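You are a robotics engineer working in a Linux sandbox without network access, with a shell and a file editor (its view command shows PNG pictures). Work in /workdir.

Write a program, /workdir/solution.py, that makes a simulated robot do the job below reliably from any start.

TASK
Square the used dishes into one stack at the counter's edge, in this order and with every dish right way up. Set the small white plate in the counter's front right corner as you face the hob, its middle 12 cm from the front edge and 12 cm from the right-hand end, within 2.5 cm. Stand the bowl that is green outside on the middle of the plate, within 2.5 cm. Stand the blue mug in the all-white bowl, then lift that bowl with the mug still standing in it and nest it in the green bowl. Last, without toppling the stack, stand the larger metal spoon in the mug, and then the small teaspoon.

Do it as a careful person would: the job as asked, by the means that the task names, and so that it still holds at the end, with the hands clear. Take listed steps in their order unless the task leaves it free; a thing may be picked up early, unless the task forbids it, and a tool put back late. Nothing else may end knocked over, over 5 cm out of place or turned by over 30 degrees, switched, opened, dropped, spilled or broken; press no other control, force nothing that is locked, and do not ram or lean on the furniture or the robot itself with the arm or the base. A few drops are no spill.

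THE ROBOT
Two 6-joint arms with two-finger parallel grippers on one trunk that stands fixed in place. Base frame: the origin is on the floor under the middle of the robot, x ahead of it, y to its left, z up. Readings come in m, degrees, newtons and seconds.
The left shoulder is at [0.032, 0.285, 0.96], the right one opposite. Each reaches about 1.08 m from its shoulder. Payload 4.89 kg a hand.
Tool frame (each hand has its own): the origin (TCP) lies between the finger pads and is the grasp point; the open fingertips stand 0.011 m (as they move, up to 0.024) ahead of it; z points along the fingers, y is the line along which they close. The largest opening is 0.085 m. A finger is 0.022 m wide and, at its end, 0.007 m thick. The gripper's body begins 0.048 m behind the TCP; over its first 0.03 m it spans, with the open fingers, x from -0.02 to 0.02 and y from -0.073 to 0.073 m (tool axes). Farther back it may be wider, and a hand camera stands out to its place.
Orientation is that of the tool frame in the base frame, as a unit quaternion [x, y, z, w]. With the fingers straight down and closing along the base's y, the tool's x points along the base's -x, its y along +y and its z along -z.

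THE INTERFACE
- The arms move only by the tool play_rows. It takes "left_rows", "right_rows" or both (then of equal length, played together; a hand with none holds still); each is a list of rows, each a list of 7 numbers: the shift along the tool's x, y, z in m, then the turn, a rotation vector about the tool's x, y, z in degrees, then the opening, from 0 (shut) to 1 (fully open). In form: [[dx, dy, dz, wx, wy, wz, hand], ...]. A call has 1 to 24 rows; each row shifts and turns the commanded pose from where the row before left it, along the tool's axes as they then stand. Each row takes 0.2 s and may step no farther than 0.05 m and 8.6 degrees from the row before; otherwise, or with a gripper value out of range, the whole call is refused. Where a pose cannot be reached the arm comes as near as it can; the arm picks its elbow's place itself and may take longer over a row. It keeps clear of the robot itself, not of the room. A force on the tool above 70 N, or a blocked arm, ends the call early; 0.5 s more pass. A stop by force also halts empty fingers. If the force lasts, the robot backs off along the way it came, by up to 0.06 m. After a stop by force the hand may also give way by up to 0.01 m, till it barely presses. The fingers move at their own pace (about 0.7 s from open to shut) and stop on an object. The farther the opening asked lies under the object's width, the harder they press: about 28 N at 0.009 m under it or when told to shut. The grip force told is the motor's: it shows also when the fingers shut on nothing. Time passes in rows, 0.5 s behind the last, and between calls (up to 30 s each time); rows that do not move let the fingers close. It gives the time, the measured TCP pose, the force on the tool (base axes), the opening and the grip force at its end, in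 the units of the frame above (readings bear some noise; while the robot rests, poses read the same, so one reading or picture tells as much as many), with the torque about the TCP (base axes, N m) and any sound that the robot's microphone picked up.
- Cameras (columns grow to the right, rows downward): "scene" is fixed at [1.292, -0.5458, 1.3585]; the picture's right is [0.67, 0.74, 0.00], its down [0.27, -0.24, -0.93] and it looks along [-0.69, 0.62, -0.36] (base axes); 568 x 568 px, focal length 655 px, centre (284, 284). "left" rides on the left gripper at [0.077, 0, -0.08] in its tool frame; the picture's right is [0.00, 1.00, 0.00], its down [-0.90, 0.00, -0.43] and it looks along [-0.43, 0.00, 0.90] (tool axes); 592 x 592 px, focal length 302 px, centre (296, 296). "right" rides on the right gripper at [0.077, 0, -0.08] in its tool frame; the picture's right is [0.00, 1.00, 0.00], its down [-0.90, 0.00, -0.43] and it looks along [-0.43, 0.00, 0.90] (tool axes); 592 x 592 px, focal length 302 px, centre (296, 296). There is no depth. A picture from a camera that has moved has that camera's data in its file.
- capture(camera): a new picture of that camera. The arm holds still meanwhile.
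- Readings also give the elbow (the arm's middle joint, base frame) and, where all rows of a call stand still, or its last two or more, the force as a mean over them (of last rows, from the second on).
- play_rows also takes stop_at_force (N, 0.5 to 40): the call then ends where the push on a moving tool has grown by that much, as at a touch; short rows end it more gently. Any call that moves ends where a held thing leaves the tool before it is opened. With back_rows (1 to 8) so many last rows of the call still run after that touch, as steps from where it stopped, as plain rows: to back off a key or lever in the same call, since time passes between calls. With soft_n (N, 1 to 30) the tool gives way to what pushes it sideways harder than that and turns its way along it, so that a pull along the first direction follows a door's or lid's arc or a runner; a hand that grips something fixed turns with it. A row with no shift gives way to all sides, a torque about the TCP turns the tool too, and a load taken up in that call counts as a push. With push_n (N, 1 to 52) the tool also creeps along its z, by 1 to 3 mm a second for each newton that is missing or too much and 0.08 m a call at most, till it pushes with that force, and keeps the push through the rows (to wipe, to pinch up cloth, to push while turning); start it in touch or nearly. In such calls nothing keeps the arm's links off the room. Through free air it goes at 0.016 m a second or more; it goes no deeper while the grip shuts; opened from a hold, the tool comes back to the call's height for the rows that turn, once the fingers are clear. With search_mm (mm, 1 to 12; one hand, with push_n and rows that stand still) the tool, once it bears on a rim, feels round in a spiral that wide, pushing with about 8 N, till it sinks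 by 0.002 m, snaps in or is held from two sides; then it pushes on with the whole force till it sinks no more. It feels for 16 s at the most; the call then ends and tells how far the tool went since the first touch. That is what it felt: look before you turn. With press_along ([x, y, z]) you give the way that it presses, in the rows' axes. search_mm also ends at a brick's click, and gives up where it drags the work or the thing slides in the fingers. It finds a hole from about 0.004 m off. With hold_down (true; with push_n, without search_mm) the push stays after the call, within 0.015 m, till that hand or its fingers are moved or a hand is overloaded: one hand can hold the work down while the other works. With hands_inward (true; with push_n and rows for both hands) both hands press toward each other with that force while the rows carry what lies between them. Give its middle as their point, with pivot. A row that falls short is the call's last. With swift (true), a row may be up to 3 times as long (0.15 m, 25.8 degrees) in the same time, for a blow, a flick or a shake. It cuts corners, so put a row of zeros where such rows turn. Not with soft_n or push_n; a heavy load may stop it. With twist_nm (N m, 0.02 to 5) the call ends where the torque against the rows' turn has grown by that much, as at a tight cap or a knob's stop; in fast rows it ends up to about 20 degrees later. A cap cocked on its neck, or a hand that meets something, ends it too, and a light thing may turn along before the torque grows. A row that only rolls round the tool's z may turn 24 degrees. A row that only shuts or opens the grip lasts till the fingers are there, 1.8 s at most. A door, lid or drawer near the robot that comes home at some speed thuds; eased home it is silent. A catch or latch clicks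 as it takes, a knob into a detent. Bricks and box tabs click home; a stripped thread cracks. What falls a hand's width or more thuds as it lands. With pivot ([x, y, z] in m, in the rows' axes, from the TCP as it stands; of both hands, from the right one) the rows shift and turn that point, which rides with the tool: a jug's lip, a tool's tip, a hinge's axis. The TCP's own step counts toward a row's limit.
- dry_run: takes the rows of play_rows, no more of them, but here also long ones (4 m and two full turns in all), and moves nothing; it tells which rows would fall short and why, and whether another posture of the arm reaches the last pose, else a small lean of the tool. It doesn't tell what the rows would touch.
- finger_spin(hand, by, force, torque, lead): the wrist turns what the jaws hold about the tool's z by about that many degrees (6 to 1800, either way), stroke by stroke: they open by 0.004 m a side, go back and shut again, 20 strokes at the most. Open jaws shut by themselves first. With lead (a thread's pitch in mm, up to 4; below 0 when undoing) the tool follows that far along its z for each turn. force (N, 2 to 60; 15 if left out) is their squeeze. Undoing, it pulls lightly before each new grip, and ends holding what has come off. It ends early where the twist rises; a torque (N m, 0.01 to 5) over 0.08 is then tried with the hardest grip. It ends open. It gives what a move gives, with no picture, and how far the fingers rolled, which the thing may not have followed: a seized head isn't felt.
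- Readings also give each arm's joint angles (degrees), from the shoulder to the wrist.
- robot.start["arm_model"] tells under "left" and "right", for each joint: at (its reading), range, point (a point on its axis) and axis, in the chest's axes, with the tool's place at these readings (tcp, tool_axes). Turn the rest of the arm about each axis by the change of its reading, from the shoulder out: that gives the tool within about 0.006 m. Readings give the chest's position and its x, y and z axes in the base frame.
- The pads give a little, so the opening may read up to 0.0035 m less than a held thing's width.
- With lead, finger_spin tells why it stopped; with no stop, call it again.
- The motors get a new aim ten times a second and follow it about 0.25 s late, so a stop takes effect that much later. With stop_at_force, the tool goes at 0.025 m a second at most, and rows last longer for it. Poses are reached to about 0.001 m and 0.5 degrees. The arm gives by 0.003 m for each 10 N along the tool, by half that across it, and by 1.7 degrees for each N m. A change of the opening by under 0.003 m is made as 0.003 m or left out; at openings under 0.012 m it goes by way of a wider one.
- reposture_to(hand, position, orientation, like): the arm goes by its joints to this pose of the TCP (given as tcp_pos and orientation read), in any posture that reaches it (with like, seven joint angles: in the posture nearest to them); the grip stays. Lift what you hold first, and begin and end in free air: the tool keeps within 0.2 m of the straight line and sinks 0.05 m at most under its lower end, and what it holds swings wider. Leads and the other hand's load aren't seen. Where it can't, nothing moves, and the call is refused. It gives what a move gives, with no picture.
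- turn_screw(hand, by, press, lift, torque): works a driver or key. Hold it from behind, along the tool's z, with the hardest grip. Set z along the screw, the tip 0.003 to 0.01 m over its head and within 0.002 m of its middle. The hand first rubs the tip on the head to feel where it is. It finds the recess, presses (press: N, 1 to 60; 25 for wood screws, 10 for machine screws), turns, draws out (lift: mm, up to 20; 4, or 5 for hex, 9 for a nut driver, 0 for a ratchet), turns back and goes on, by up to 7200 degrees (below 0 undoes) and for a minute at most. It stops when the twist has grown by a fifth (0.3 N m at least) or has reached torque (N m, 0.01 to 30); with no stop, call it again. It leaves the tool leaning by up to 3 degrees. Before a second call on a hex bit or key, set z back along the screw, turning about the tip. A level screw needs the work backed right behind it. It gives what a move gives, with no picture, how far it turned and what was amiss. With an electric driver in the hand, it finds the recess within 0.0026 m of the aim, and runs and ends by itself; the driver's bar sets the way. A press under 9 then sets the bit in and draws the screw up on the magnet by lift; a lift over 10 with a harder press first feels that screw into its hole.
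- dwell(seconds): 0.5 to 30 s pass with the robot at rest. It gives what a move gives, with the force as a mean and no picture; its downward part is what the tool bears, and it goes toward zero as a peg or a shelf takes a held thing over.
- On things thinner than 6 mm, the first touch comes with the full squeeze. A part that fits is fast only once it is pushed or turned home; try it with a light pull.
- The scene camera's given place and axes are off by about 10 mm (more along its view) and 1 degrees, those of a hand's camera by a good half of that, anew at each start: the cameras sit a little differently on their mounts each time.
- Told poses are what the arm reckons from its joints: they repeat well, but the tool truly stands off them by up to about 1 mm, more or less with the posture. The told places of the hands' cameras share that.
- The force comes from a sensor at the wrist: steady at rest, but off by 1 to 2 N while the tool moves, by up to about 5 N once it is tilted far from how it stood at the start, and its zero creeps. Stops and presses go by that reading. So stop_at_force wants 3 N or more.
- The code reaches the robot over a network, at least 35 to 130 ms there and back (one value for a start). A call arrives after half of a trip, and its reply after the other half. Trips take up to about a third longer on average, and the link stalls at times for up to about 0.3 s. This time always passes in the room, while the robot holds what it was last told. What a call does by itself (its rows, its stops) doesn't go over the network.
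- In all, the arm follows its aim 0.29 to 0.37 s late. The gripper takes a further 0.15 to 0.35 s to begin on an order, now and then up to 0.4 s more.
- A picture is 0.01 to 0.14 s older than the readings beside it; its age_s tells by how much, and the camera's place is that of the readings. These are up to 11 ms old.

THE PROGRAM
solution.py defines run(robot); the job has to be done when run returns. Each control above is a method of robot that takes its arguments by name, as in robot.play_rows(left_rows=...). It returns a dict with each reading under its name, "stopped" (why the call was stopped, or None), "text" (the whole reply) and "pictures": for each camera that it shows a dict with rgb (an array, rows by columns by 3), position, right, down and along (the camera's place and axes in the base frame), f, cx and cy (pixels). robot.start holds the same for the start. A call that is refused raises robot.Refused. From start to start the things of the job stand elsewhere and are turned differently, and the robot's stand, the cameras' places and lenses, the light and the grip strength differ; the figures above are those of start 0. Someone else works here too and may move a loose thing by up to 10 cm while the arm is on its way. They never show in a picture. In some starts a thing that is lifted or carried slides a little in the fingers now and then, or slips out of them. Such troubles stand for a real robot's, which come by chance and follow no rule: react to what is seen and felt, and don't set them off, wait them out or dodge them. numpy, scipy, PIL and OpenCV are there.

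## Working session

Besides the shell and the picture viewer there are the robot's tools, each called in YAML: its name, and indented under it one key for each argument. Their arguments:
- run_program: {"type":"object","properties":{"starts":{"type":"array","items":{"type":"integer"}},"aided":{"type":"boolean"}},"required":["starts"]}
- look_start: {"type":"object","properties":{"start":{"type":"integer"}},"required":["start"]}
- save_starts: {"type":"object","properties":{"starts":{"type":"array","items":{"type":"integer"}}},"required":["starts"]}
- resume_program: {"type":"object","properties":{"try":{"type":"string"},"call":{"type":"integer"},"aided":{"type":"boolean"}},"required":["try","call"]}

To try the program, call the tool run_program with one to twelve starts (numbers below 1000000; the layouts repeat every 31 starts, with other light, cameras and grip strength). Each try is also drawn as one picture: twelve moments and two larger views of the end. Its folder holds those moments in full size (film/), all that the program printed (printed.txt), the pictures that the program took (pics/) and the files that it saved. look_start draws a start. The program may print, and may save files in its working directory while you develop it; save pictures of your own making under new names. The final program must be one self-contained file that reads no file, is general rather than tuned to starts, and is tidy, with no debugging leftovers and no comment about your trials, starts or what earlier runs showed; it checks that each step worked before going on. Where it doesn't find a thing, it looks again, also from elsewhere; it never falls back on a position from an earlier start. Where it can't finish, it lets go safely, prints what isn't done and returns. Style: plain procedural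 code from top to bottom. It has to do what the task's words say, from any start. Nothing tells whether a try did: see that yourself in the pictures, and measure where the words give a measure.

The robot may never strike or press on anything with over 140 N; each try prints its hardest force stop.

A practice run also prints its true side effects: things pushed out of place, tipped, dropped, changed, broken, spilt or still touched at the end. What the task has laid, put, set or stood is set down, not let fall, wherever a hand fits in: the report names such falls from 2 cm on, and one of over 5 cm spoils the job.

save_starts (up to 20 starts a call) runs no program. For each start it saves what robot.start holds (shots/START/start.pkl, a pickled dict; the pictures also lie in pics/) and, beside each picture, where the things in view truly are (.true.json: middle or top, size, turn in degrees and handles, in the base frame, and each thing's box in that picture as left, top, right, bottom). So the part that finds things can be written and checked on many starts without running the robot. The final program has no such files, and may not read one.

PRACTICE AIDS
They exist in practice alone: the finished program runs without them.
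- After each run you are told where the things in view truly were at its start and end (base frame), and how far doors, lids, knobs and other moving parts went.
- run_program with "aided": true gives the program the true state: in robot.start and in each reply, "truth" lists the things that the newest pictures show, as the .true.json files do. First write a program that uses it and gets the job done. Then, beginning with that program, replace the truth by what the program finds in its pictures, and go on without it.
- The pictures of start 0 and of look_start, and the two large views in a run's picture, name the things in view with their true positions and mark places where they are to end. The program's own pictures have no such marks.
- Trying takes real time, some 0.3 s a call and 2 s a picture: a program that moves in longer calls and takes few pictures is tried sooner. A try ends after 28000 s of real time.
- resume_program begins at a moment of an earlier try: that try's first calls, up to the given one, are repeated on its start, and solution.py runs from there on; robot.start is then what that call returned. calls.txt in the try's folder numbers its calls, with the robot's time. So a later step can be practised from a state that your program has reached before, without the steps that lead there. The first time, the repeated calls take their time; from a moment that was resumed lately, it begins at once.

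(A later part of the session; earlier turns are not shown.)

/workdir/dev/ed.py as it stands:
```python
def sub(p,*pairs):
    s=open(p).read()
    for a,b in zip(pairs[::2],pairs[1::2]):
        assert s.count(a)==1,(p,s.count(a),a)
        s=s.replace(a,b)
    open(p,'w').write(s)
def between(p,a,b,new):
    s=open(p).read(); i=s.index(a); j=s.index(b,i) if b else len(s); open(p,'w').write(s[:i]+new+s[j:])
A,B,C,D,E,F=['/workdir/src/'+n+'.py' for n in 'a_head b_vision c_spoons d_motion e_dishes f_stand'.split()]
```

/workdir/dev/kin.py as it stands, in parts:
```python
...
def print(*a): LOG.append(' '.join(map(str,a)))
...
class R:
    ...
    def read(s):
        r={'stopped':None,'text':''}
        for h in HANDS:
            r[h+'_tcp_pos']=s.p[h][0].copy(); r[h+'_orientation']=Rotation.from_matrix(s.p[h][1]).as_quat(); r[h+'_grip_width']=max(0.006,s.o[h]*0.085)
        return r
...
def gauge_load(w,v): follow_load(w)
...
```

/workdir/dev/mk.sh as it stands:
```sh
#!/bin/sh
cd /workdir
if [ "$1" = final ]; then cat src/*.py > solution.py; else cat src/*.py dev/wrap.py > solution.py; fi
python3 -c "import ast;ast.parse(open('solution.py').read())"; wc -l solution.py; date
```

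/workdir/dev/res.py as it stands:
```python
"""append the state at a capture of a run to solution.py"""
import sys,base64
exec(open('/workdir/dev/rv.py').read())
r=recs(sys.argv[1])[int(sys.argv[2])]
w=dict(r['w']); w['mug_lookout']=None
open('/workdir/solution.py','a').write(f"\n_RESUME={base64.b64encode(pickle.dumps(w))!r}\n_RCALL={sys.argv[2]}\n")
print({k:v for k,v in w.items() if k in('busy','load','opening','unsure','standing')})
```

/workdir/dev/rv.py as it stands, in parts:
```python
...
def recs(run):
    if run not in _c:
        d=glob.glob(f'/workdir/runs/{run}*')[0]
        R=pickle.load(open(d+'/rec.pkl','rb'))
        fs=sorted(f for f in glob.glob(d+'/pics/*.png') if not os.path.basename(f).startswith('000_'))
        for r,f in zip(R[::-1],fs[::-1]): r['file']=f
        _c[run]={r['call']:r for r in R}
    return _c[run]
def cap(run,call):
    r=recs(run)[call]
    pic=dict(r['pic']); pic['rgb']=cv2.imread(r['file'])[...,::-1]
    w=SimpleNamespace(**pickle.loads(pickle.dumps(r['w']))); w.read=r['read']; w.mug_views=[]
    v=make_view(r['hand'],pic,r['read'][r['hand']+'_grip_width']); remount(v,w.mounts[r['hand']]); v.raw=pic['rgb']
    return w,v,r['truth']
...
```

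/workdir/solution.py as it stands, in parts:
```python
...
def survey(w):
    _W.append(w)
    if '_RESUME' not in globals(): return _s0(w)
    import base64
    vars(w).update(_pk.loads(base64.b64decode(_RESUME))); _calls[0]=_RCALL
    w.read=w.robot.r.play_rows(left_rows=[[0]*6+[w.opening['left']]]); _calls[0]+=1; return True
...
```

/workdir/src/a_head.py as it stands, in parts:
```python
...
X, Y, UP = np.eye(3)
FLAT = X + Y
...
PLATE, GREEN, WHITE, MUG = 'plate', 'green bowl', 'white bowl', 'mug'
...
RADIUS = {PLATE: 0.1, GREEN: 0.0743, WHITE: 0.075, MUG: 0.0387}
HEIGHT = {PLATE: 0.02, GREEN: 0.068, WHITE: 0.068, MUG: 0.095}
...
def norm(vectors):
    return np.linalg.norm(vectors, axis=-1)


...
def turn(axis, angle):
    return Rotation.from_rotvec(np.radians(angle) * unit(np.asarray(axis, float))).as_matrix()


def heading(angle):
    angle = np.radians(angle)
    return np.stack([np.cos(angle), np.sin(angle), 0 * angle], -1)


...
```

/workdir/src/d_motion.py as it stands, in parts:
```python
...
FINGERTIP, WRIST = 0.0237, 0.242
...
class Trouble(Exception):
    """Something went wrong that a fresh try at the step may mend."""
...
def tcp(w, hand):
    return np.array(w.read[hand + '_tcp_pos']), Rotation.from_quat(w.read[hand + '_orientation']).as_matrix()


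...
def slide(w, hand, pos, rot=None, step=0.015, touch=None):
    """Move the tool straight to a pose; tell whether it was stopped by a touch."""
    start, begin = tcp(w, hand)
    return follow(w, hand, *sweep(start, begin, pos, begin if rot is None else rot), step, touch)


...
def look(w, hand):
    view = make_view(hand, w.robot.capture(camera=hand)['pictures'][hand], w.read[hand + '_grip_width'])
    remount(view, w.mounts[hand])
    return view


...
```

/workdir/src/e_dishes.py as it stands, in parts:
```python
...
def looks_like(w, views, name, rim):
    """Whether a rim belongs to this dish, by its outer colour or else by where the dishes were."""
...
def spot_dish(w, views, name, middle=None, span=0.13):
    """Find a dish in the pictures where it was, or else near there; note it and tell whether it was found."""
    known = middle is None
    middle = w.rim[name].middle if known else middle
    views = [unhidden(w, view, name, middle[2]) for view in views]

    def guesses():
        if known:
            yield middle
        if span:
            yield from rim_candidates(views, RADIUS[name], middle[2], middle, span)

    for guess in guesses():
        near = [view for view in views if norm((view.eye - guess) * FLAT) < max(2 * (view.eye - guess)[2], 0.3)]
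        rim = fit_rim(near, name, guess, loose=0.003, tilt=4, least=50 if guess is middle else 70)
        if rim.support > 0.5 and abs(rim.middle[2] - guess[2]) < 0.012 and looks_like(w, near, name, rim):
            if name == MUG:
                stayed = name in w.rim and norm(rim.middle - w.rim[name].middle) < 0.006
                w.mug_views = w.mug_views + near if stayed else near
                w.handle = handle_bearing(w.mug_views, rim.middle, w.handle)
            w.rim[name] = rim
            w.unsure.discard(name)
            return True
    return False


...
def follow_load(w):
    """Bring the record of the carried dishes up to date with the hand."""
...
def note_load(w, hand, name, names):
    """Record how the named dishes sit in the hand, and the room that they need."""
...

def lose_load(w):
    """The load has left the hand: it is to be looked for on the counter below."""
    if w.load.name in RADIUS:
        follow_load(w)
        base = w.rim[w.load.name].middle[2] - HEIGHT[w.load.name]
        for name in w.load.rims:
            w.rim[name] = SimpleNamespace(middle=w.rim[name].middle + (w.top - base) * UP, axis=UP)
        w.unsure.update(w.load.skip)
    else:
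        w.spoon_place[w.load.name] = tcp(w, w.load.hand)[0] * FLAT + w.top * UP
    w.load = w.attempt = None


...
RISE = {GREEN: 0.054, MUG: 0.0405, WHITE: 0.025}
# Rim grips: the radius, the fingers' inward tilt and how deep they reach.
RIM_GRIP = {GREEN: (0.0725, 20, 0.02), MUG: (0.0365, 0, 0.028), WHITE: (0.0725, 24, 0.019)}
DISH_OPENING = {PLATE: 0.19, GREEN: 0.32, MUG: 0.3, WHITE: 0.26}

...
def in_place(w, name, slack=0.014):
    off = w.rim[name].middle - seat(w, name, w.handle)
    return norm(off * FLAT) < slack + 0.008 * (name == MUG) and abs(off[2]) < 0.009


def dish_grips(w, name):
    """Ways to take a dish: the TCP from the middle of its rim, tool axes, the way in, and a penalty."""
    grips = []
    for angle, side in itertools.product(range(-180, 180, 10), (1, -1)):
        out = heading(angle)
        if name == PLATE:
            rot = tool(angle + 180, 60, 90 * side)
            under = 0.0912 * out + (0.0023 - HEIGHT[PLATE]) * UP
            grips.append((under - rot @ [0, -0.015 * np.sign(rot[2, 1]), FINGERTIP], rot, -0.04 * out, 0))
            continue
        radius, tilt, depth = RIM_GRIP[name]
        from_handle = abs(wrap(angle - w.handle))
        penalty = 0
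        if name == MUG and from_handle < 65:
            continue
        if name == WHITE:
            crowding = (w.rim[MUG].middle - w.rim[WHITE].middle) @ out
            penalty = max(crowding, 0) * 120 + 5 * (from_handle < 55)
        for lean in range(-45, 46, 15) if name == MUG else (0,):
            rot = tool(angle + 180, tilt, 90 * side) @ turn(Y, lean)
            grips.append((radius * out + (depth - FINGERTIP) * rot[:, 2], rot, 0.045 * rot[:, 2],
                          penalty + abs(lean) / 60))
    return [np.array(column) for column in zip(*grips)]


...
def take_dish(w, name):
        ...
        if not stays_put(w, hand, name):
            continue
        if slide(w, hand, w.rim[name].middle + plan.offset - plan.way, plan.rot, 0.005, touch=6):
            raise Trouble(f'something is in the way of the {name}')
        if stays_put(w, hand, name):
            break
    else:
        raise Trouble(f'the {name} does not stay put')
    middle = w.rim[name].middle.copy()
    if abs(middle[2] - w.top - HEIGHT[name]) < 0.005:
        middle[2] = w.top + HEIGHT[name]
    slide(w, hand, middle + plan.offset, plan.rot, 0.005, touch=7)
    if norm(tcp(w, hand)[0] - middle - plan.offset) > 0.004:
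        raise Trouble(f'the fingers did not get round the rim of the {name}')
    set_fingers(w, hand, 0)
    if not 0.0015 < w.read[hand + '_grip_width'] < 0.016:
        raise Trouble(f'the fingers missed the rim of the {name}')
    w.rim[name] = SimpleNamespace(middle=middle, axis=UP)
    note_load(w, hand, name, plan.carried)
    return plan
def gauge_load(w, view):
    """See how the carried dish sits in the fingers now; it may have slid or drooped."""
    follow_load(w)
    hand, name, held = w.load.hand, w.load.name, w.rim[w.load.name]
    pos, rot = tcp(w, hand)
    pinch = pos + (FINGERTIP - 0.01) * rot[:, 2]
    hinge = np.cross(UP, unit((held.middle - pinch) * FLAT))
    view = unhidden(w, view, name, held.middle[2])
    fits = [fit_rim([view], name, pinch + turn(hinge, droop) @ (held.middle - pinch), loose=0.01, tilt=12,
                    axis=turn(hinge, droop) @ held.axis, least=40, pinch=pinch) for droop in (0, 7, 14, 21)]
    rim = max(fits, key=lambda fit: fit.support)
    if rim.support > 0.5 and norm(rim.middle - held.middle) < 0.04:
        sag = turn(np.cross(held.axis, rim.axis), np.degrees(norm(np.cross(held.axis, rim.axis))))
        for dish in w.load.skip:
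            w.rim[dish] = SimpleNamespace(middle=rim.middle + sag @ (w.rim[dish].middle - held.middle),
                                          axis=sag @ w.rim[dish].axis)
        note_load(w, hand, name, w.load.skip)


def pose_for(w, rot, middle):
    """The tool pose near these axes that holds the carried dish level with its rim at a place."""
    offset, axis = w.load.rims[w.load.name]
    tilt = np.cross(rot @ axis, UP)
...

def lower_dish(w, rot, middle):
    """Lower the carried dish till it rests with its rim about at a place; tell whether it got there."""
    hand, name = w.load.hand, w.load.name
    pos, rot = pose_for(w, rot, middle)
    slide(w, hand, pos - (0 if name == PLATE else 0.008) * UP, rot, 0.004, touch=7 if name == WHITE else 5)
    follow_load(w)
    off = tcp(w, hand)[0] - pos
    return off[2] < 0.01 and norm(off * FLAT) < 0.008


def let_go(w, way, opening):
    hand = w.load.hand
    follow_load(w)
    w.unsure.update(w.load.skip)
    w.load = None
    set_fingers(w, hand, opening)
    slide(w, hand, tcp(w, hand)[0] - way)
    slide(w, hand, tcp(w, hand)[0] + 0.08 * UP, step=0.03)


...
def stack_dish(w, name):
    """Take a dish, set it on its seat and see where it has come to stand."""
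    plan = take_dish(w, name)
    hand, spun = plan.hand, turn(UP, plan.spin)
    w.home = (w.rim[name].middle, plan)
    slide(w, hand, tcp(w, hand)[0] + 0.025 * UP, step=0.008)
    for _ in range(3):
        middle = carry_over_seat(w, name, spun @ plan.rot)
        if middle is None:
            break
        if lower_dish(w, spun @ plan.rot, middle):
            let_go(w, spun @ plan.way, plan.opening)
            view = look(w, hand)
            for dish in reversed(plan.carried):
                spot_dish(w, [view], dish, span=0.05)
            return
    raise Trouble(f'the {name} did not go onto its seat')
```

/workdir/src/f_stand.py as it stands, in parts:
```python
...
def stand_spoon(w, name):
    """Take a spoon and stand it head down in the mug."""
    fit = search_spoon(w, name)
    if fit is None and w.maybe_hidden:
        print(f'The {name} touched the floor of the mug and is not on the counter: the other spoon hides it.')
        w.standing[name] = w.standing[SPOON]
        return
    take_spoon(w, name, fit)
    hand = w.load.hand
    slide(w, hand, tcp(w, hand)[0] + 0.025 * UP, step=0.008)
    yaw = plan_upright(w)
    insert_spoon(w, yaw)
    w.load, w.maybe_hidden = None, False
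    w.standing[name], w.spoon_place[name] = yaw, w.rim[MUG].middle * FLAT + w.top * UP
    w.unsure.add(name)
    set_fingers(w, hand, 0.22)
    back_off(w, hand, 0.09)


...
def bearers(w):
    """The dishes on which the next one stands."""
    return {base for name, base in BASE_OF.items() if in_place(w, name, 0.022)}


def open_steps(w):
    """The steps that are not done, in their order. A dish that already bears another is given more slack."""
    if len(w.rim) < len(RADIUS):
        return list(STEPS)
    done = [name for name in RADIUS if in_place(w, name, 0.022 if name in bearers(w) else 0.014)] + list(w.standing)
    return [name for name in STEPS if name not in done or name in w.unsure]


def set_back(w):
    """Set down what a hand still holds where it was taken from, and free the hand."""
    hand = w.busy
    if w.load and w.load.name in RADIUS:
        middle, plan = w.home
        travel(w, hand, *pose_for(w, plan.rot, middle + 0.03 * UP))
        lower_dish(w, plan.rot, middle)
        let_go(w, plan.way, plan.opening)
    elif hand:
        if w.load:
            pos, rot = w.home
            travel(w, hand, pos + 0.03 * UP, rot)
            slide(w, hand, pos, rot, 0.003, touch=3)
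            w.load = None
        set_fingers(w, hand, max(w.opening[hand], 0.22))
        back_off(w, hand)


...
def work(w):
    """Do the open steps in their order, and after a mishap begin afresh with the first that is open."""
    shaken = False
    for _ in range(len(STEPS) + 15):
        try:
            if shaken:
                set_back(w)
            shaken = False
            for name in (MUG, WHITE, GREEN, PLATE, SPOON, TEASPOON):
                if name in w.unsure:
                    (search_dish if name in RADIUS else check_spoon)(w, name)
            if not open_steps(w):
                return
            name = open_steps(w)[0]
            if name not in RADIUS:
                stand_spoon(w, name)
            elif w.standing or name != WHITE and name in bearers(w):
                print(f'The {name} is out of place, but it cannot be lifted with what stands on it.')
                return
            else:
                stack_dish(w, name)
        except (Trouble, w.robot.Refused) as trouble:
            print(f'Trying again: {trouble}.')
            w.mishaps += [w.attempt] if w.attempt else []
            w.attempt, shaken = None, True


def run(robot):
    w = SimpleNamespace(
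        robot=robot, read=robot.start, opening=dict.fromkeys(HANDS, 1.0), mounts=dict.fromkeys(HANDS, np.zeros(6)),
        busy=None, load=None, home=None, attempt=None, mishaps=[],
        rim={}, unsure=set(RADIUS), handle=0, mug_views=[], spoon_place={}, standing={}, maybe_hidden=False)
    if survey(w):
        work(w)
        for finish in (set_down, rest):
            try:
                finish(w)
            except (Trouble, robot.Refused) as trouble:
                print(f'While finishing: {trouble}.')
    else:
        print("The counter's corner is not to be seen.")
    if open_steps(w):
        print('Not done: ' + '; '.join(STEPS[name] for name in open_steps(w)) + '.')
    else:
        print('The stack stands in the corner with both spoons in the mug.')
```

```bash
cd /workdir; grep -H "PRINT.*slipped" runs/*/log.txt | cut -c1-140; sed -n '/^\[76\] gauge white/,/^\[96\]/p' runs/018_start2/log.txt | cut -c1-170 | head -40
```

```text
runs/018_start2/log.txt:[256] PRINT Trying again: the teaspoon slipped out of the fingers.
runs/018_start2/log.txt:[271] PRINT Trying again: the teaspoon slipped out of the fingers.
runs/018_start2/log.txt:[287] PRINT Trying again: the teaspoon slipped out of the fingers.
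runs/018_start4/log.txt:[99] PRINT Trying again: the large spoon slipped out of the fingers.
runs/020_start2/log.txt:[122] PRINT Trying again: the teaspoon slipped out of the fingers.
runs/020_start6/log.txt:[125] PRINT Trying again: the teaspoon slipped out of the fingers.
runs/020_start9/log.txt:[102] PRINT Trying again: the large spoon slipped out of the fingers.
runs/023_start13/log.txt:[80] PRINT Trying again: the white bowl slipped out of the fingers.
[76] gauge white bowl sup [0.8, 0.0, 0.0, 0.0] [  0.6 -71.6  35.2] tilt 6.5 err[ 1.1 -1.7 -3.7] T(yaw -91 tilt 5)
[76] spot green bowl True sup [0.9] [ 521.2 -324.1  984.8] tilt 1.2 err[ 1.2 -0.1  0.8] T(yaw -174 tilt 0) 
[77]    . right n8 [0.4709, -0.2627, 1.0911] F [0.0, 0.3, -6.7] w 0.0055 gf 36.6 
[78] gauge white bowl sup [0.55, 0.45, 0.0, 0.0] [  0.1 -80.4  43.4] tilt 2.8 err[ 10.7 -12.4  -9.6] T(yaw -91 tilt 2)
[78] spot green bowl True sup [0.92] [ 521.4 -324.   984.5] tilt 0.9 err[1.4 0.  0.5] T(yaw -174 tilt 0) 
[79]    . right n5 [0.4648, -0.2544, 1.0959] F [0.6, 0.9, -6.6] w 0.0055 gf 36.7 
[80] gauge white bowl sup [0.67, 0.43, 0.0, 0.0] [  0.1 -85.9  42.1] tilt 4.9 err[ 14.9 -15.3  -6.9] T(yaw -91 tilt 3)
[80] spot green bowl True sup [0.9] [ 521.7 -324.2  984.2] tilt 0.8 err[ 1.7 -0.2  0.2] T(yaw -174 tilt 0) 
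[81]    . right n7 [0.461, -0.2508, 1.0883] F [0.2, 0.6, -6.4] w 0.0055 gf 36.0 
[82] gauge white bowl sup [0.65, 0.4, 0.37, 0.0] [  0.6 -83.8  36.9] tilt 1.7 err[ 12.9 -10.4  -1.2] T(yaw -91 tilt 6)
[82] spot green bowl True sup [0.8] [ 521.6 -324.3  984.1] tilt 0.9 err[ 1.6 -0.3  0.1] T(yaw -174 tilt 0) 
[83]    . right n21 [0.4638, -0.2538, 1.0168] F [0.8, 0.3, -4.3] w 0.0053 gf 36.3 in row 21 (right hand): TOUCH; the
[84]    . right n3 [0.4636, -0.2546, 1.0171] F [0.2, 0.8, -0.4] w 0.022 gf 0.1 
[87] MOVED mug [ 512. -298. 1075.] -> [ 517. -302. 1000.] tilt 4
[87] MOVED cereal bowl [ 506. -311. 1050.] -> [ 512. -315.  975.] tilt 0
[87] spot mug True sup [0.32, 0.96] [ 508.1 -320.9 1050.2] tilt 5.4 err[-1.8 -1.3  2.7] T(yaw 68 tilt 4) handle 68
[87] spot white bowl True sup [0.35, 0.79] [ 484.  -307.2 1012.1] tilt 4.0 err[-28.    7.8   3.1] T(yaw -92 tilt 0) 
[87] PLAN mug right az -180 z [  0.   0. -10.] spin 0
[89] spot mug True sup [1.0] [ 509.7 -322.4 1047.1] tilt 4.3 err[-0.2 -2.8 -0.4] T(yaw 68 tilt 4) handle 68
[90]    . right n15 [0.4728, -0.3222, 1.0884] F [-0.3, 0.4, 0.6] w 0.026 gf 0.2 
[91] spot mug True sup [0.98] [ 509.8 -322.3 1047.3] tilt 4.6 err[-0.1 -2.7 -0.2] T(yaw 68 tilt 4) handle 68
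[92]    . right n10 [0.4732, -0.322, 1.0435] F [-0.3, 0.0, 0.4] w 0.026 gf 0.2 
[93]    . right n3 [0.4738, -0.3217, 1.0449] F [1.8, 1.3, 2.4] w 0.0055 gf 36.0 
[94]    . right n7 [0.4727, -0.3223, 1.0679] F [-0.5, 0.3, -3.0] w 0.0055 gf 37.1 
[94] route right zmax 1.131 zmed 1.122 n 8
[95]    . right n7 [0.4455, -0.3131, 1.1316] F [-0.1, 0.2, -3.3] w 0.0055 gf 37.1 
[96] gauge mug sup [0.88, 0.93, 0.5, 0.35] [-3.1 36.8 -1.7] tilt 5.3 err[ 1.3 -4.  -1.1] T(yaw 65 tilt 5)
```

```bash
cd /workdir; cat > /tmp/e.py <<'EOF'
exec(open('/workdir/dev/ed.py').read())
sub(E,"""# Rim grips: the radius, the fingers' inward tilt and how deep they reach.
RIM_GRIP = {GREEN: (0.0725, 20, 0.02), MUG: (0.0365, 0, 0.028), WHITE: (0.0725, 24, 0.019)}
DISH_OPENING = {PLATE: 0.19, GREEN: 0.32, MUG: 0.3, WHITE: 0.26}""",
"""# Rim grips: the radius, the fingers' inward tilt and how deep they reach. A loaded bowl pries a shallow grip open.
RIM_GRIP = {GREEN: (0.0725, 20, 0.02), MUG: (0.0365, 0, 0.028), WHITE: (0.0735, 21, 0.027)}
DISH_OPENING = {PLATE: 0.19, GREEN: 0.32, MUG: 0.3, WHITE: 0.24}""",
"""        radius, tilt, depth = RIM_GRIP[name]
""","""        radius, tilt, depth = RIM_GRIP[name]
        depth += 0.004 * (name in w.sagged)
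""",
"for droop in (0, 7, 14, 21)]","for droop in range(0, 36, 7)]",
"""    if rim.support > 0.5 and norm(rim.middle - held.middle) < 0.04:""","""    if rim.support > 0.5 and norm(rim.middle - held.middle) < 0.06:""",
"""        note_load(w, hand, name, w.load.skip)

""","""        note_load(w, hand, name, w.load.skip)
    if w.rim[name].axis[2] < np.cos(np.radians(14)):
        w.sagged.add(name)
        raise Trouble(f'the {name} sags in the fingers')

""",
'''def lower_dish(w, rot, middle):
    """Lower the carried dish till it rests with its rim about at a place; tell whether it got there."""
    hand, name = w.load.hand, w.load.name
    pos, rot = pose_for(w, rot, middle)
    slide(w, hand, pos - (0 if name == PLATE else 0.008) * UP, rot, 0.004, touch=7 if name == WHITE else 5)
    follow_load(w)
    off = tcp(w, hand)[0] - pos
    return off[2] < 0.01 and norm(off * FLAT) < 0.008
''','''def lower_dish(w, rot, middle, ledge=0):
    """Lower the carried dish till it rests with its rim about at a place; tell whether it got there.

    The fingertips stay just above the height ledge.
    """
    hand, name = w.load.hand, w.load.name
    pos, rot = pose_for(w, rot, middle)
    pos[2] = max(pos[2], ledge - FINGERTIP * rot[2, 2] + 0.01 * abs(rot[2, 1]) + 0.01)
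    slide(w, hand, pos - (0 if name == PLATE else 0.008) * UP, rot, 0.004, touch=7 if name == WHITE else 5)
    follow_load(w)
    off = tcp(w, hand)[0] - pos
    return off[2] < 0.01 and norm(off * FLAT) < 0.008
''',
"""    slide(w, hand, tcp(w, hand)[0] + 0.025 * UP, step=0.008)
    for _ in range(3):
""","""    slide(w, hand, tcp(w, hand)[0] + 0.025 * UP, step=0.008)
    if name == WHITE:
        gauge_load(w, look(w, hand))
    ledge = w.top + HEIGHT[PLATE] + RISE[GREEN] if name == WHITE else 0
    for _ in range(3):
""",
"if lower_dish(w, spun @ plan.rot, middle):","if lower_dish(w, spun @ plan.rot, middle, ledge):")
sub(F,"attempt=None, mishaps=[],","attempt=None, mishaps=[], sagged=set(),")
EOF
python3 /tmp/e.py; sh dev/mk.sh; python3 dev/res.py 023_start13 66
cat > /tmp/t.py <<'EOF'
exec(open('/workdir/dev/rv.py').read())
for run,c in [('023_start13',76),('023_start13',78),('024',148),('024',151),('020_start11',79),('023_start14',81),('023_start3',76)]:
    w,v,T=cap(run,c); w.sagged=set()
    try: gauge_load(w,v); m=''
    except Trouble as t: m=str(t)
    r=w.rim[WHITE]; print(run,c,m,np.degrees(np.arccos(r.axis[2])),(r.middle-0.034*r.axis-T['cereal bowl']['centre'])*1000,T['cereal bowl']['tilt'])
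EOF
python3 /tmp/t.py
```

```text
1474 solution.py
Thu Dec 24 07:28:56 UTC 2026
{'opening': {'left': 1.0, 'right': 0.3}, 'busy': 'right', 'load': None, 'unsure': {'mug'}, 'standing': {}}
023_start13 76 the white bowl sags in the fingers 23.887915659887028 [-7.3  8.5  1.6] 32Traceback (most recent call last):
  File "/tmp/t.py", line 3, in <module>
    w,v,T=cap(run,c); w.sagged=set()
          ~~~^^^^^^^
  File "<string>", line 18, in cap
KeyError: 78
```

```bash
cd /workdir; sed -i "s/('023_start13',78),//" /tmp/t.py; python3 /tmp/t.py; python3 - <<'EOF'
import re,base64,pickle
s=open('/workdir/solution.py').read()
s=s.replace("_calls[0]=_RCALL","_calls[0]=_RCALL")
print('sagged=set()' in s)
EOF
```

```text
023_start13 76 the white bowl sags in the fingers 23.887915659887028 [-7.3  8.5  1.6] 32
024 148 the white bowl sags in the fingers 17.635226903294704 [1.4 1.1 1.8] 17
024 151 the white bowl sags in the fingers 17.1581312050585 [2.2 1.7 2.6] 19
020_start11 79  11.534066093613875 [-0.6  1.2  1.4] 11
023_start14 81  5.460989232799778 [ 2.6 -0.6  0.2] 5
023_start3 76  3.4085226530923256 [1.2 1.3 1.3] 2
True
```

resume_program:
  try: "023_start13"
  call: 66
  aided: true

```text
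start 13: the program ran to its end; ended at 253 s after 46 calls; force stops 0; side effects: none; picture: runs/025_start13/film.png
truly, at the start (base frame, m): side plate middle [0.557, -0.142, 0.92], turned -175.0 degrees; counter front strip top [0.535, 0.7, 0.91], turned -90.0 degrees; scrap bowl middle [0.7, 0.14, 0.944], turned -90.0 degrees; mug middle [0.839, -0.358, 0.957], turned -159.0 degrees; cereal bowl middle [0.494, 0.155, 0.944], turned -36.0 degrees; spoon middle [0.548, 0.533, 0.919], turned 49.0 degrees; teaspoon middle [0.472, 0.374, 0.917], turned 158.0 degrees
truly, at the end (base frame, m): side plate middle [0.523, -0.279, 0.92], turned -175.0 degrees; counter front strip top [0.535, 0.7, 0.91], turned -90.0 degrees; scrap bowl middle [0.523, -0.277, 0.95], turned -89.0 degrees; mug middle [0.51, -0.279, 1.001], turned -155.0 degrees; cereal bowl middle [0.522, -0.275, 0.975], turned -31.0 degrees; spoon middle [0.504, -0.285, 1.038], turned 45.0 degrees; teaspoon middle [0.472, 0.374, 0.917], turned 158.0 degrees
truly, parts that move: front right knob turns from 0 (shut) to 240 (open) degrees: 0 at the start, 0 to 0 on the way, 0 at the end; oven mode dial turns from 0 (shut) to 270 (open) degrees: 0 at the start, 0 to 0 on the way, 0 at the end; top utensil unit drawer slides from 0 (shut) to 475 (open) mm: 0 at the start, 0 to 0 on the way, 0 at the end; second utensil unit drawer slides from 0 (shut) to 475 (open) mm: 0 at the start, 0 to 0 on the way, 0 at the end; back right knob turns from 0 (shut) to 240 (open) degrees: 0 at the start, 0 to 0 on the way, 0 at the end; warming knob turns from 0 (shut) to 240 (open) degrees: 0 at the start, 0 to 0 on the way, 0 at the end; oven temperature dial turns from 0 (shut) to 260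 (open) degrees: 0 at the start, 0 to 0 on the way, 0 at the end; back left knob turns from 0 (shut) to 240 (open) degrees: 0 at the start, 0 to 0 on the way, 0 at the end
The mug is out of place, but it cannot be lifted with what stands on it.
Not done: the mug in the white bowl; the teaspoon in the mug.
```

```bash
cd /workdir; grep -v "route" runs/025_start13/log.txt | cut -c1-180
```

```text
[69] spot mug True sup [0.75] [ 501.   155.6 1017.7] tilt 5.0 err[-0.3  0.4 -0.8] T(yaw -164 tilt 1) handle 196
[69] PLAN white bowl right az -100 z [ 0.6  3.5 -9.3] spin 0
[71] spot white bowl True sup [1.0] [493.3 154.  976.8] tilt 0.7 err[-0.7 -1.  -1.2] T(yaw -36 tilt 0) 
[72]    . right n15 [0.4783, 0.067, 1.0153] F [0.2, 0.5, -0.1] w 0.02 gf 0.1 
[73] spot white bowl True sup [1.0] [493.7 154.3 977.1] tilt 0.5 err[-0.3 -0.7 -0.9] T(yaw -36 tilt 0) 
[74]    . right n9 [0.4813, 0.083, 0.9753] F [1.0, -0.4, 0.3] w 0.02 gf 0.1 
[75]    . right n3 [0.4815, 0.0827, 0.9745] F [1.2, -1.7, 0.4] w 0.0124 gf 23.0 
[76]    . right n7 [0.4817, 0.0824, 1.0] F [0.6, 0.9, -7.1] w 0.0124 gf 22.9 
[77] gauge white bowl sup [0.83, 0.45, 0.46, 0.17, 0.17, 0.26] [ 1.1 71.4 21.3] tilt 2.0 err[-0.6 -1.2  0.8] T(yaw -36 tilt 1)
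[78]    . right n24 [0.5142, -0.3452, 1.0694] F [0.1, 0.0, -6.5] w 0.012 gf 22.8 
[79]    . right n1 [0.5127, -0.351, 1.0694] F [0.7, 0.0, -6.7] w 0.012 gf 22.8 
[80] gauge white bowl sup [0.89, 0.89, 0.41, 0.0, 0.0, 0.0] [ 1.2 71.5 21.5] tilt 1.1 err[-0.1 -1.5  1.5] T(yaw -33 tilt 0)
[80] spot green bowl True sup [0.84] [ 523.8 -276.8  981.3] tilt 0.3 err[ 0.8  1.2 -2.7] T(yaw -90 tilt 0) 
[81]    . right n15 [0.5117, -0.3506, 1.0122] F [0.7, -0.4, -6.6] w 0.012 gf 22.3 
[82]    . right n3 [0.5112, -0.3498, 1.012] F [0.2, -0.8, 0.0] w 0.0204 gf 0.0 
[85] MOVED mug [ 513. -280. 1065.] -> [ 510. -279. 1001.] tilt 9
[85] MOVED cereal bowl [ 525. -276. 1038.] -> [ 522. -275.  975.] tilt 0
[85] spot mug True sup [0.81] [ 522.4 -269.4 1054. ] tilt 9.0 err[-4.8  1.6  5.5] T(yaw -155 tilt 9) handle 208
[85] spot white bowl True sup [0.89] [ 521.3 -277.  1015.1] tilt 2.8 err[-0.7 -2.   6.1] T(yaw -31 tilt 0) 
[88] spoon large spoon True score 0.76 [487.  460.3 910.4] yaw 49 [ 1.1 -1.5] T(yaw 49 tilt 0)
[90] spoon large spoon True score 0.74 [486.  460.8 910.4] yaw 49 [ 0.5 -1.3] T(yaw 49 tilt 0)
[90] PLAN large spoon ('left', (35, 0))
[93] spoon large spoon True score 0.75 [485.8 461.5 910.4] yaw 49 [ 0.2 -0.7] T(yaw 49 tilt 0)
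[95] spoon large spoon True score 0.66 [485.6 461.2 910.4] yaw 49 [ 0.1 -0.9] T(yaw 49 tilt 0)
[96]    . left n4 [0.5309, 0.5114, 0.9447] F [0.2, -0.5, -0.5] w 0.0252 gf 0.2 
[97]    . left n7 [0.5292, 0.5121, 0.9352] F [0.3, -0.4, -0.2] w 0.0252 gf 0.1 in row 7 (left hand): TOUCH; the c
[98]    . left n3 [0.5291, 0.5121, 0.9355] F [0.0, 0.1, 0.4] w 0.0092 gf 22.6 
[99]    . left n7 [0.5295, 0.512, 0.9597] F [0.1, -0.3, -2.0] w 0.0092 gf 22.4 
[99] PLAN upright -120
[100]    . left n24 [0.5257, 0.0545, 1.1016] F [-0.1, 0.8, -0.2] w 0.0092 gf 23.5 
[101]    . left n17 [0.5238, -0.2668, 1.1998] F [-0.5, 1.4, 0.8] w 0.0092 gf 22.7 
[102] gauge large spoon tip [91.7 -0.  81.1] mid [12.6 -0.  29.2] true [11.9  0.2 29.4] T(yaw 17 tilt 86)
[102] spot mug True sup [0.87] [ 523.1 -266.2 1047.9] tilt 5.1 err[-4.1  4.8 -0.6] T(yaw -155 tilt 9) handle 208
[103]    . left n6 [0.5161, -0.257, 1.1897] F [-0.2, 0.6, 0.9] w 0.0092 gf 22.6 
[104]    . left n12 [0.5181, -0.2612, 1.1309] F [-0.7, 1.2, 1.3] w 0.0092 gf 22.6 
[105]    . left n22 [0.5207, -0.2646, 1.08] F [-0.5, 0.6, 1.5] w 0.0092 gf 23.0 in row 19 (left hand): TOUCH; the 
[106]    . left n3 [0.5207, -0.2646, 1.08] F [-0.4, 0.7, 1.4] w 0.0188 gf 0.1 
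[111] MOVED spoon [ 518. -281. 1172.] -> [ 504. -285. 1038.] tilt 61
[111] spot mug True sup [0.98] [ 524.7 -264.9 1044.2] tilt 1.4 err[-2.5  6.1 -4.3] T(yaw -155 tilt 9) handle 208
[111] handles [218] T(yaw 45 tilt 61) T(yaw 158 tilt 0) T(yaw -155 tilt 9)
[111] spot white bowl False sup [0.0] [ 521.3 -277.  1015.1] tilt 2.8 err[-0.7 -2.   6.1] T(yaw -31 tilt 0) 
[111] spot plate False sup [0.0] [ 522.3 -278.5  930.1] tilt 0.3 err[-0.7  0.5  0.1] T(yaw -175 tilt 0) 
[111] PRINT The mug is out of place, but it cannot be lifted with what stands on it.
[112] PRINT Not done: the mug in the white bowl; the teaspoon in the mug.
[112] real time 167
```

```bash
cd /workdir; cat > /tmp/t.py <<'EOF'
exec(open('/workdir/dev/rv.py').read())
for run in sys.argv[1:]:
  print(run)
  last=None
  for c,r in recs(run).items():
    T=r['truth']
    m,b=T.get('mug'),T.get('cereal bowl')
    if m and b:
        rel=(np.array(m['centre'])-0.019*heading(m['yaw'])-b['centre'])*1000
        if norm(rel)<50:
            key=(m['tilt'],b['tilt'],round(b['centre'][2],2))
            if key!=last: print('  ',c,'mug tilt',m['tilt'],'bowl z %.3f'%b['centre'][2],b['tilt'],'rel(handle frame)',turn(UP,-m['yaw'])@rel)
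            last=key
EOF
python3 /tmp/t.py 025 023_start3 023_start8 023_start10 023_start12 023_start14 020_start11 020_start5 020_start6 020_start9 020_start2; python3 -c "
import json;d=json.load(open('/workdir/shots/0/pics/000_scene.true.json'));
print([t for t in (d if isinstance(d,list) else d['things']) if t['name'] in('mug','cereal bowl')])"
```

```text
025
   69 mug tilt 1 bowl z 0.944 0 rel(handle frame) [-7.   1.8 27. ]
   77 mug tilt 4 bowl z 0.970 1 rel(handle frame) [-6.7 -1.1 27. ]
   80 mug tilt 6 bowl z 1.038 0 rel(handle frame) [-6.4 -1.  27. ]
   85 mug tilt 9 bowl z 0.975 0 rel(handle frame) [-6.4 -1.4 26. ]
023_start3
   66 mug tilt 3 bowl z 0.944 0 rel(handle frame) [-7.3 -0.4 26. ]
   76 mug tilt 3 bowl z 1.042 2 rel(handle frame) [-6.6 -1.9 26. ]
   81 mug tilt 2 bowl z 0.975 0 rel(handle frame) [-7.3  0.  26. ]
   127 mug tilt 3 bowl z 0.975 0 rel(handle frame) [-7.  -1.8 26. ]
023_start8
   68 mug tilt 5 bowl z 0.944 0 rel(handle frame) [-5.6  0.3 26. ]
   78 mug tilt 4 bowl z 1.045 4 rel(handle frame) [-3.8 -0.7 24. ]
   80 mug tilt 4 bowl z 1.042 1 rel(handle frame) [-5.6  0.6 26. ]
   85 mug tilt 5 bowl z 0.975 0 rel(handle frame) [-5.1 -0.5 25. ]
023_start10
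   66 mug tilt 1 bowl z 0.944 0 rel(handle frame) [-6.8  0.4 27. ]
   78 mug tilt 7 bowl z 1.044 4 rel(handle frame) [-6.7 -3.4 26. ]
   80 mug tilt 2 bowl z 1.043 1 rel(handle frame) [-6.8  0.  27. ]
   85 mug tilt 3 bowl z 0.975 0 rel(handle frame) [-7.  -1.4 27. ]
   138 mug tilt 7 bowl z 0.975 0 rel(handle frame) [-7.2 -2.2 27. ]
023_start12
   66 mug tilt 1 bowl z 0.944 0 rel(handle frame) [-6.3  0.9 26. ]
   75 mug tilt 7 bowl z 1.048 4 rel(handle frame) [-5.4 -2.8 25. ]
   77 mug tilt 2 bowl z 1.044 1 rel(handle frame) [-6.2 -0.7 26. ]
   82 mug tilt 3 bowl z 0.975 0 rel(handle frame) [-5.5 -1.4 26. ]
023_start14
   69 mug tilt 1 bowl z 0.944 0 rel(handle frame) [-7.   0.6 27. ]
   81 mug tilt 11 bowl z 1.049 5 rel(handle frame) [-7.2 -3.  26. ]
   83 mug tilt 6 bowl z 1.044 1 rel(handle frame) [-6.  -1.1 27. ]
   88 mug tilt 6 bowl z 0.975 0 rel(handle frame) [-6.1 -2.1 27. ]
   135 mug tilt 5 bowl z 0.975 0 rel(handle frame) [-7.  -0.8 27. ]
020_start11
   69 mug tilt 2 bowl z 0.944 0 rel(handle frame) [-6.4 -1.4 26. ]
   79 mug tilt 11 bowl z 1.028 11 rel(handle frame) [-8.4 -5.8 27. ]
   81 mug tilt 3 bowl z 1.039 3 rel(handle frame) [-7.4 -1.4 26. ]
   86 mug tilt 2 bowl z 0.975 0 rel(handle frame) [-6.6 -0.2 26. ]
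   111 mug tilt 3 bowl z 0.975 0 rel(handle frame) [-6.9  0.8 26. ]
   136 mug tilt 5 bowl z 0.975 0 rel(handle frame) [-6.1  2.2 26. ]
020_start5
   68 mug tilt 2 bowl z 0.944 0 rel(handle frame) [-7.   0.3 27. ]
   80 mug tilt 3 bowl z 1.045 1 rel(handle frame) [-6.3 -0.7 27. ]
   85 mug tilt 4 bowl z 0.975 0 rel(handle frame) [-7.  -1.3 26. ]
   110 mug tilt 5 bowl z 0.975 0 rel(handle frame) [-7.1 -1.5 26. ]
   136 mug tilt 8 bowl z 0.975 0 rel(handle frame) [-5.7 -2.8 26. ]
020_start6
   68 mug tilt 5 bowl z 0.944 0 rel(handle frame) [-7.4  1.2 27. ]
   78 mug tilt 13 bowl z 1.044 3 rel(handle frame) [-6.7 -3.4 26. ]
   80 mug tilt 9 bowl z 1.043 2 rel(handle frame) [-7.  -1.2 27. ]
   85 mug tilt 10 bowl z 0.975 0 rel(handle frame) [-7.  -1.2 26. ]
   151 mug tilt 9 bowl z 0.975 0 rel(handle frame) [-7. -1. 26.]
020_start9
   66 mug tilt 10 bowl z 0.944 0 rel(handle frame) [-6.4 -0.8 27. ]
   80 mug tilt 7 bowl z 1.045 4 rel(handle frame) [-7.5  1.6 27. ]
   82 mug tilt 11 bowl z 1.042 2 rel(handle frame) [-5.5 -1.4 26. ]
   87 mug tilt 10 bowl z 0.975 0 rel(handle frame) [-6.4 -1.  26. ]
020_start2
   66 mug tilt 2 bowl z 0.944 0 rel(handle frame) [-6.6  0.6 26. ]
   76 mug tilt 3 bowl z 1.043 2 rel(handle frame) [-5.8  1.6 26. ]
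   81 mug tilt 0 bowl z 0.975 0 rel(handle frame) [-6.4  0.3 26. ]
   107 mug tilt 1 bowl z 0.975 0 rel(handle frame) [-6.  -0.8 26. ]
   147 mug tilt 7 bowl z 0.975 0 rel(handle frame) [-5.8 -2.5 26. ]
[{'name': 'mug', 'centre': [0.886, -0.247, 0.957], 'size': [0.116, 0.078, 0.095], 'yaw': -3.0, 'tilt': 0, 'foot_top_z': [0.91, 1.005], 'handles': [[0.939, -0.25, 0.965]], 'box': [173, 417, 276, 556]}, {'name': 'cereal bowl', 'centre': [0.565, 0.2, 0.944], 'size': [0.15, 0.148, 0.068], 'yaw': -90.0, 'tilt': 0, 'foot_top_z': [0.91, 0.978], 'box': [280, 252, 371, 313]}]
```

```bash
cd /workdir; cat > /tmp/e.py <<'EOF'
exec(open('/workdir/dev/ed.py').read())
sub(E,'''    """Find a dish in the pictures where it was, or else near there; note it and tell whether it was found."""
''','''    """Find a dish where it was, or else near there on the same level; note it and tell whether it was found."""
''',
"""looks_like(w, near, name, rim):
            if name == MUG:
""","""looks_like(w, near, name, rim):
            rim.middle[2] = middle[2]
            if name == MUG:
""",
"""    middle = w.rim[name].middle.copy()
    if abs(middle[2] - w.top - HEIGHT[name]) < 0.005:
        middle[2] = w.top + HEIGHT[name]
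""","""    middle = w.rim[name].middle
""",
'''def let_go(w, way, opening):
    hand = w.load.hand
    follow_load(w)
''','''def let_go(w, way, opening, level):
    """Leave the carried dish standing with its rim at a level, and draw the hand away."""
    hand = w.load.hand
    follow_load(w)
    settle(w, level)
''',
"""def lose_load(w):
""",'''def settle(w, level):
    """Note that the load now stands upright with its rim at a level, and is to be looked at."""
    sink = w.rim[w.load.name].middle[2] - level
    for name in w.load.skip:
        w.rim[name] = SimpleNamespace(middle=w.rim[name].middle - sink * UP, axis=UP)
    w.unsure.update(w.load.skip)


def lose_load(w):
''',
"""        base = w.rim[w.load.name].middle[2] - HEIGHT[w.load.name]
        for name in w.load.rims:
            w.rim[name] = SimpleNamespace(middle=w.rim[name].middle + (w.top - base) * UP, axis=UP)
        w.unsure.update(w.load.skip)
""","""        settle(w, w.top + HEIGHT[w.load.name])
""",
"""    settle(w, level)
    w.unsure.update(w.load.skip)
    w.load = None
""","""    settle(w, level)
    w.load = None
""",
"let_go(w, spun @ plan.way, plan.opening)","let_go(w, spun @ plan.way, plan.opening, middle[2])",
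"ledge = w.top + HEIGHT[PLATE] + RISE[GREEN] if name == WHITE else 0","ledge = w.rim[GREEN].middle[2] if name == WHITE else 0",
"and abs(off[2]) < 0.009","and abs(off[2]) < 0.005")
sub(F,"let_go(w, plan.way, plan.opening)","let_go(w, plan.way, plan.opening, middle[2])",
"""            if not open_steps(w):
                return
            name = open_steps(w)[0]
            if name not in RADIUS:
                stand_spoon(w, name)
            elif w.standing or name != WHITE and name in bearers(w):
                print(f'The {name} is out of place, but it cannot be lifted with what stands on it.')
                return
            else:
                stack_dish(w, name)
""","""            burdened = RADIUS if w.standing else bearers(w) - {WHITE}
            todo = [name for name in open_steps(w) if name not in burdened]
            if not todo:
                return
            (stack_dish if todo[0] in RADIUS else stand_spoon)(w, todo[0])
""",
'''    """Do the open steps in their order, and after a mishap begin afresh with the first that is open."""
''','''    """Do the open steps in their order, and after a mishap begin afresh with the first that is open.

    A dish is not taken up again once something stands on it, but for the white bowl with the mug.
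    """
''')
EOF
python3 /tmp/e.py; grep -n "def settle" -A8 src/e_dishes.py; grep -n "def let_go" -A12 src/e_dishes.py
```

```text
130:def settle(w, level):
131-    """Note that the load now stands upright with its rim at a level, and is to be looked at."""
132-    sink = w.rim[w.load.name].middle[2] - level
133-    for name in w.load.skip:
134-        w.rim[name] = SimpleNamespace(middle=w.rim[name].middle - sink * UP, axis=UP)
135-    w.unsure.update(w.load.skip)
136-
137-
138-def lose_load(w):
311:def let_go(w, way, opening, level):
312-    """Leave the carried dish standing with its rim at a level, and draw the hand away."""
313-    hand = w.load.hand
314-    follow_load(w)
315-    settle(w, level)
316-    w.load = None
317-    set_fingers(w, hand, opening)
318-    slide(w, hand, tcp(w, hand)[0] - way)
319-    slide(w, hand, tcp(w, hand)[0] + 0.08 * UP, step=0.03)
320-
321-
322-def carry_over_seat(w, name, rot):
323-    """Carry a dish to just above its seat, checking the grip and the dish below; give the seat or None."""
```

```bash
cd /workdir; sh dev/mk.sh; cat > dev/sum.sh <<'EOF'
#!/bin/sh
# short digest of runs
for r in "$@"; do echo "== $r $(grep -m1 -o 'gf [1-4][0-9]\.' $r/log.txt) $(tail -1 $r/log.txt)"; grep "PRINT\|hookerr\|Traceback\|Error" $r/log.txt | cut -c1-120 | head -12; grep "gauge white" $r/log.txt | sed 's/sup \[[^]]*\]//' | cut -c1-110 | head -4;  grep "handles" $r/log.txt | cut -c1-130 | head -5; done
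EOF
chmod +x dev/sum.sh
```

```text
1477 solution.py
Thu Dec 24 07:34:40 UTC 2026
```

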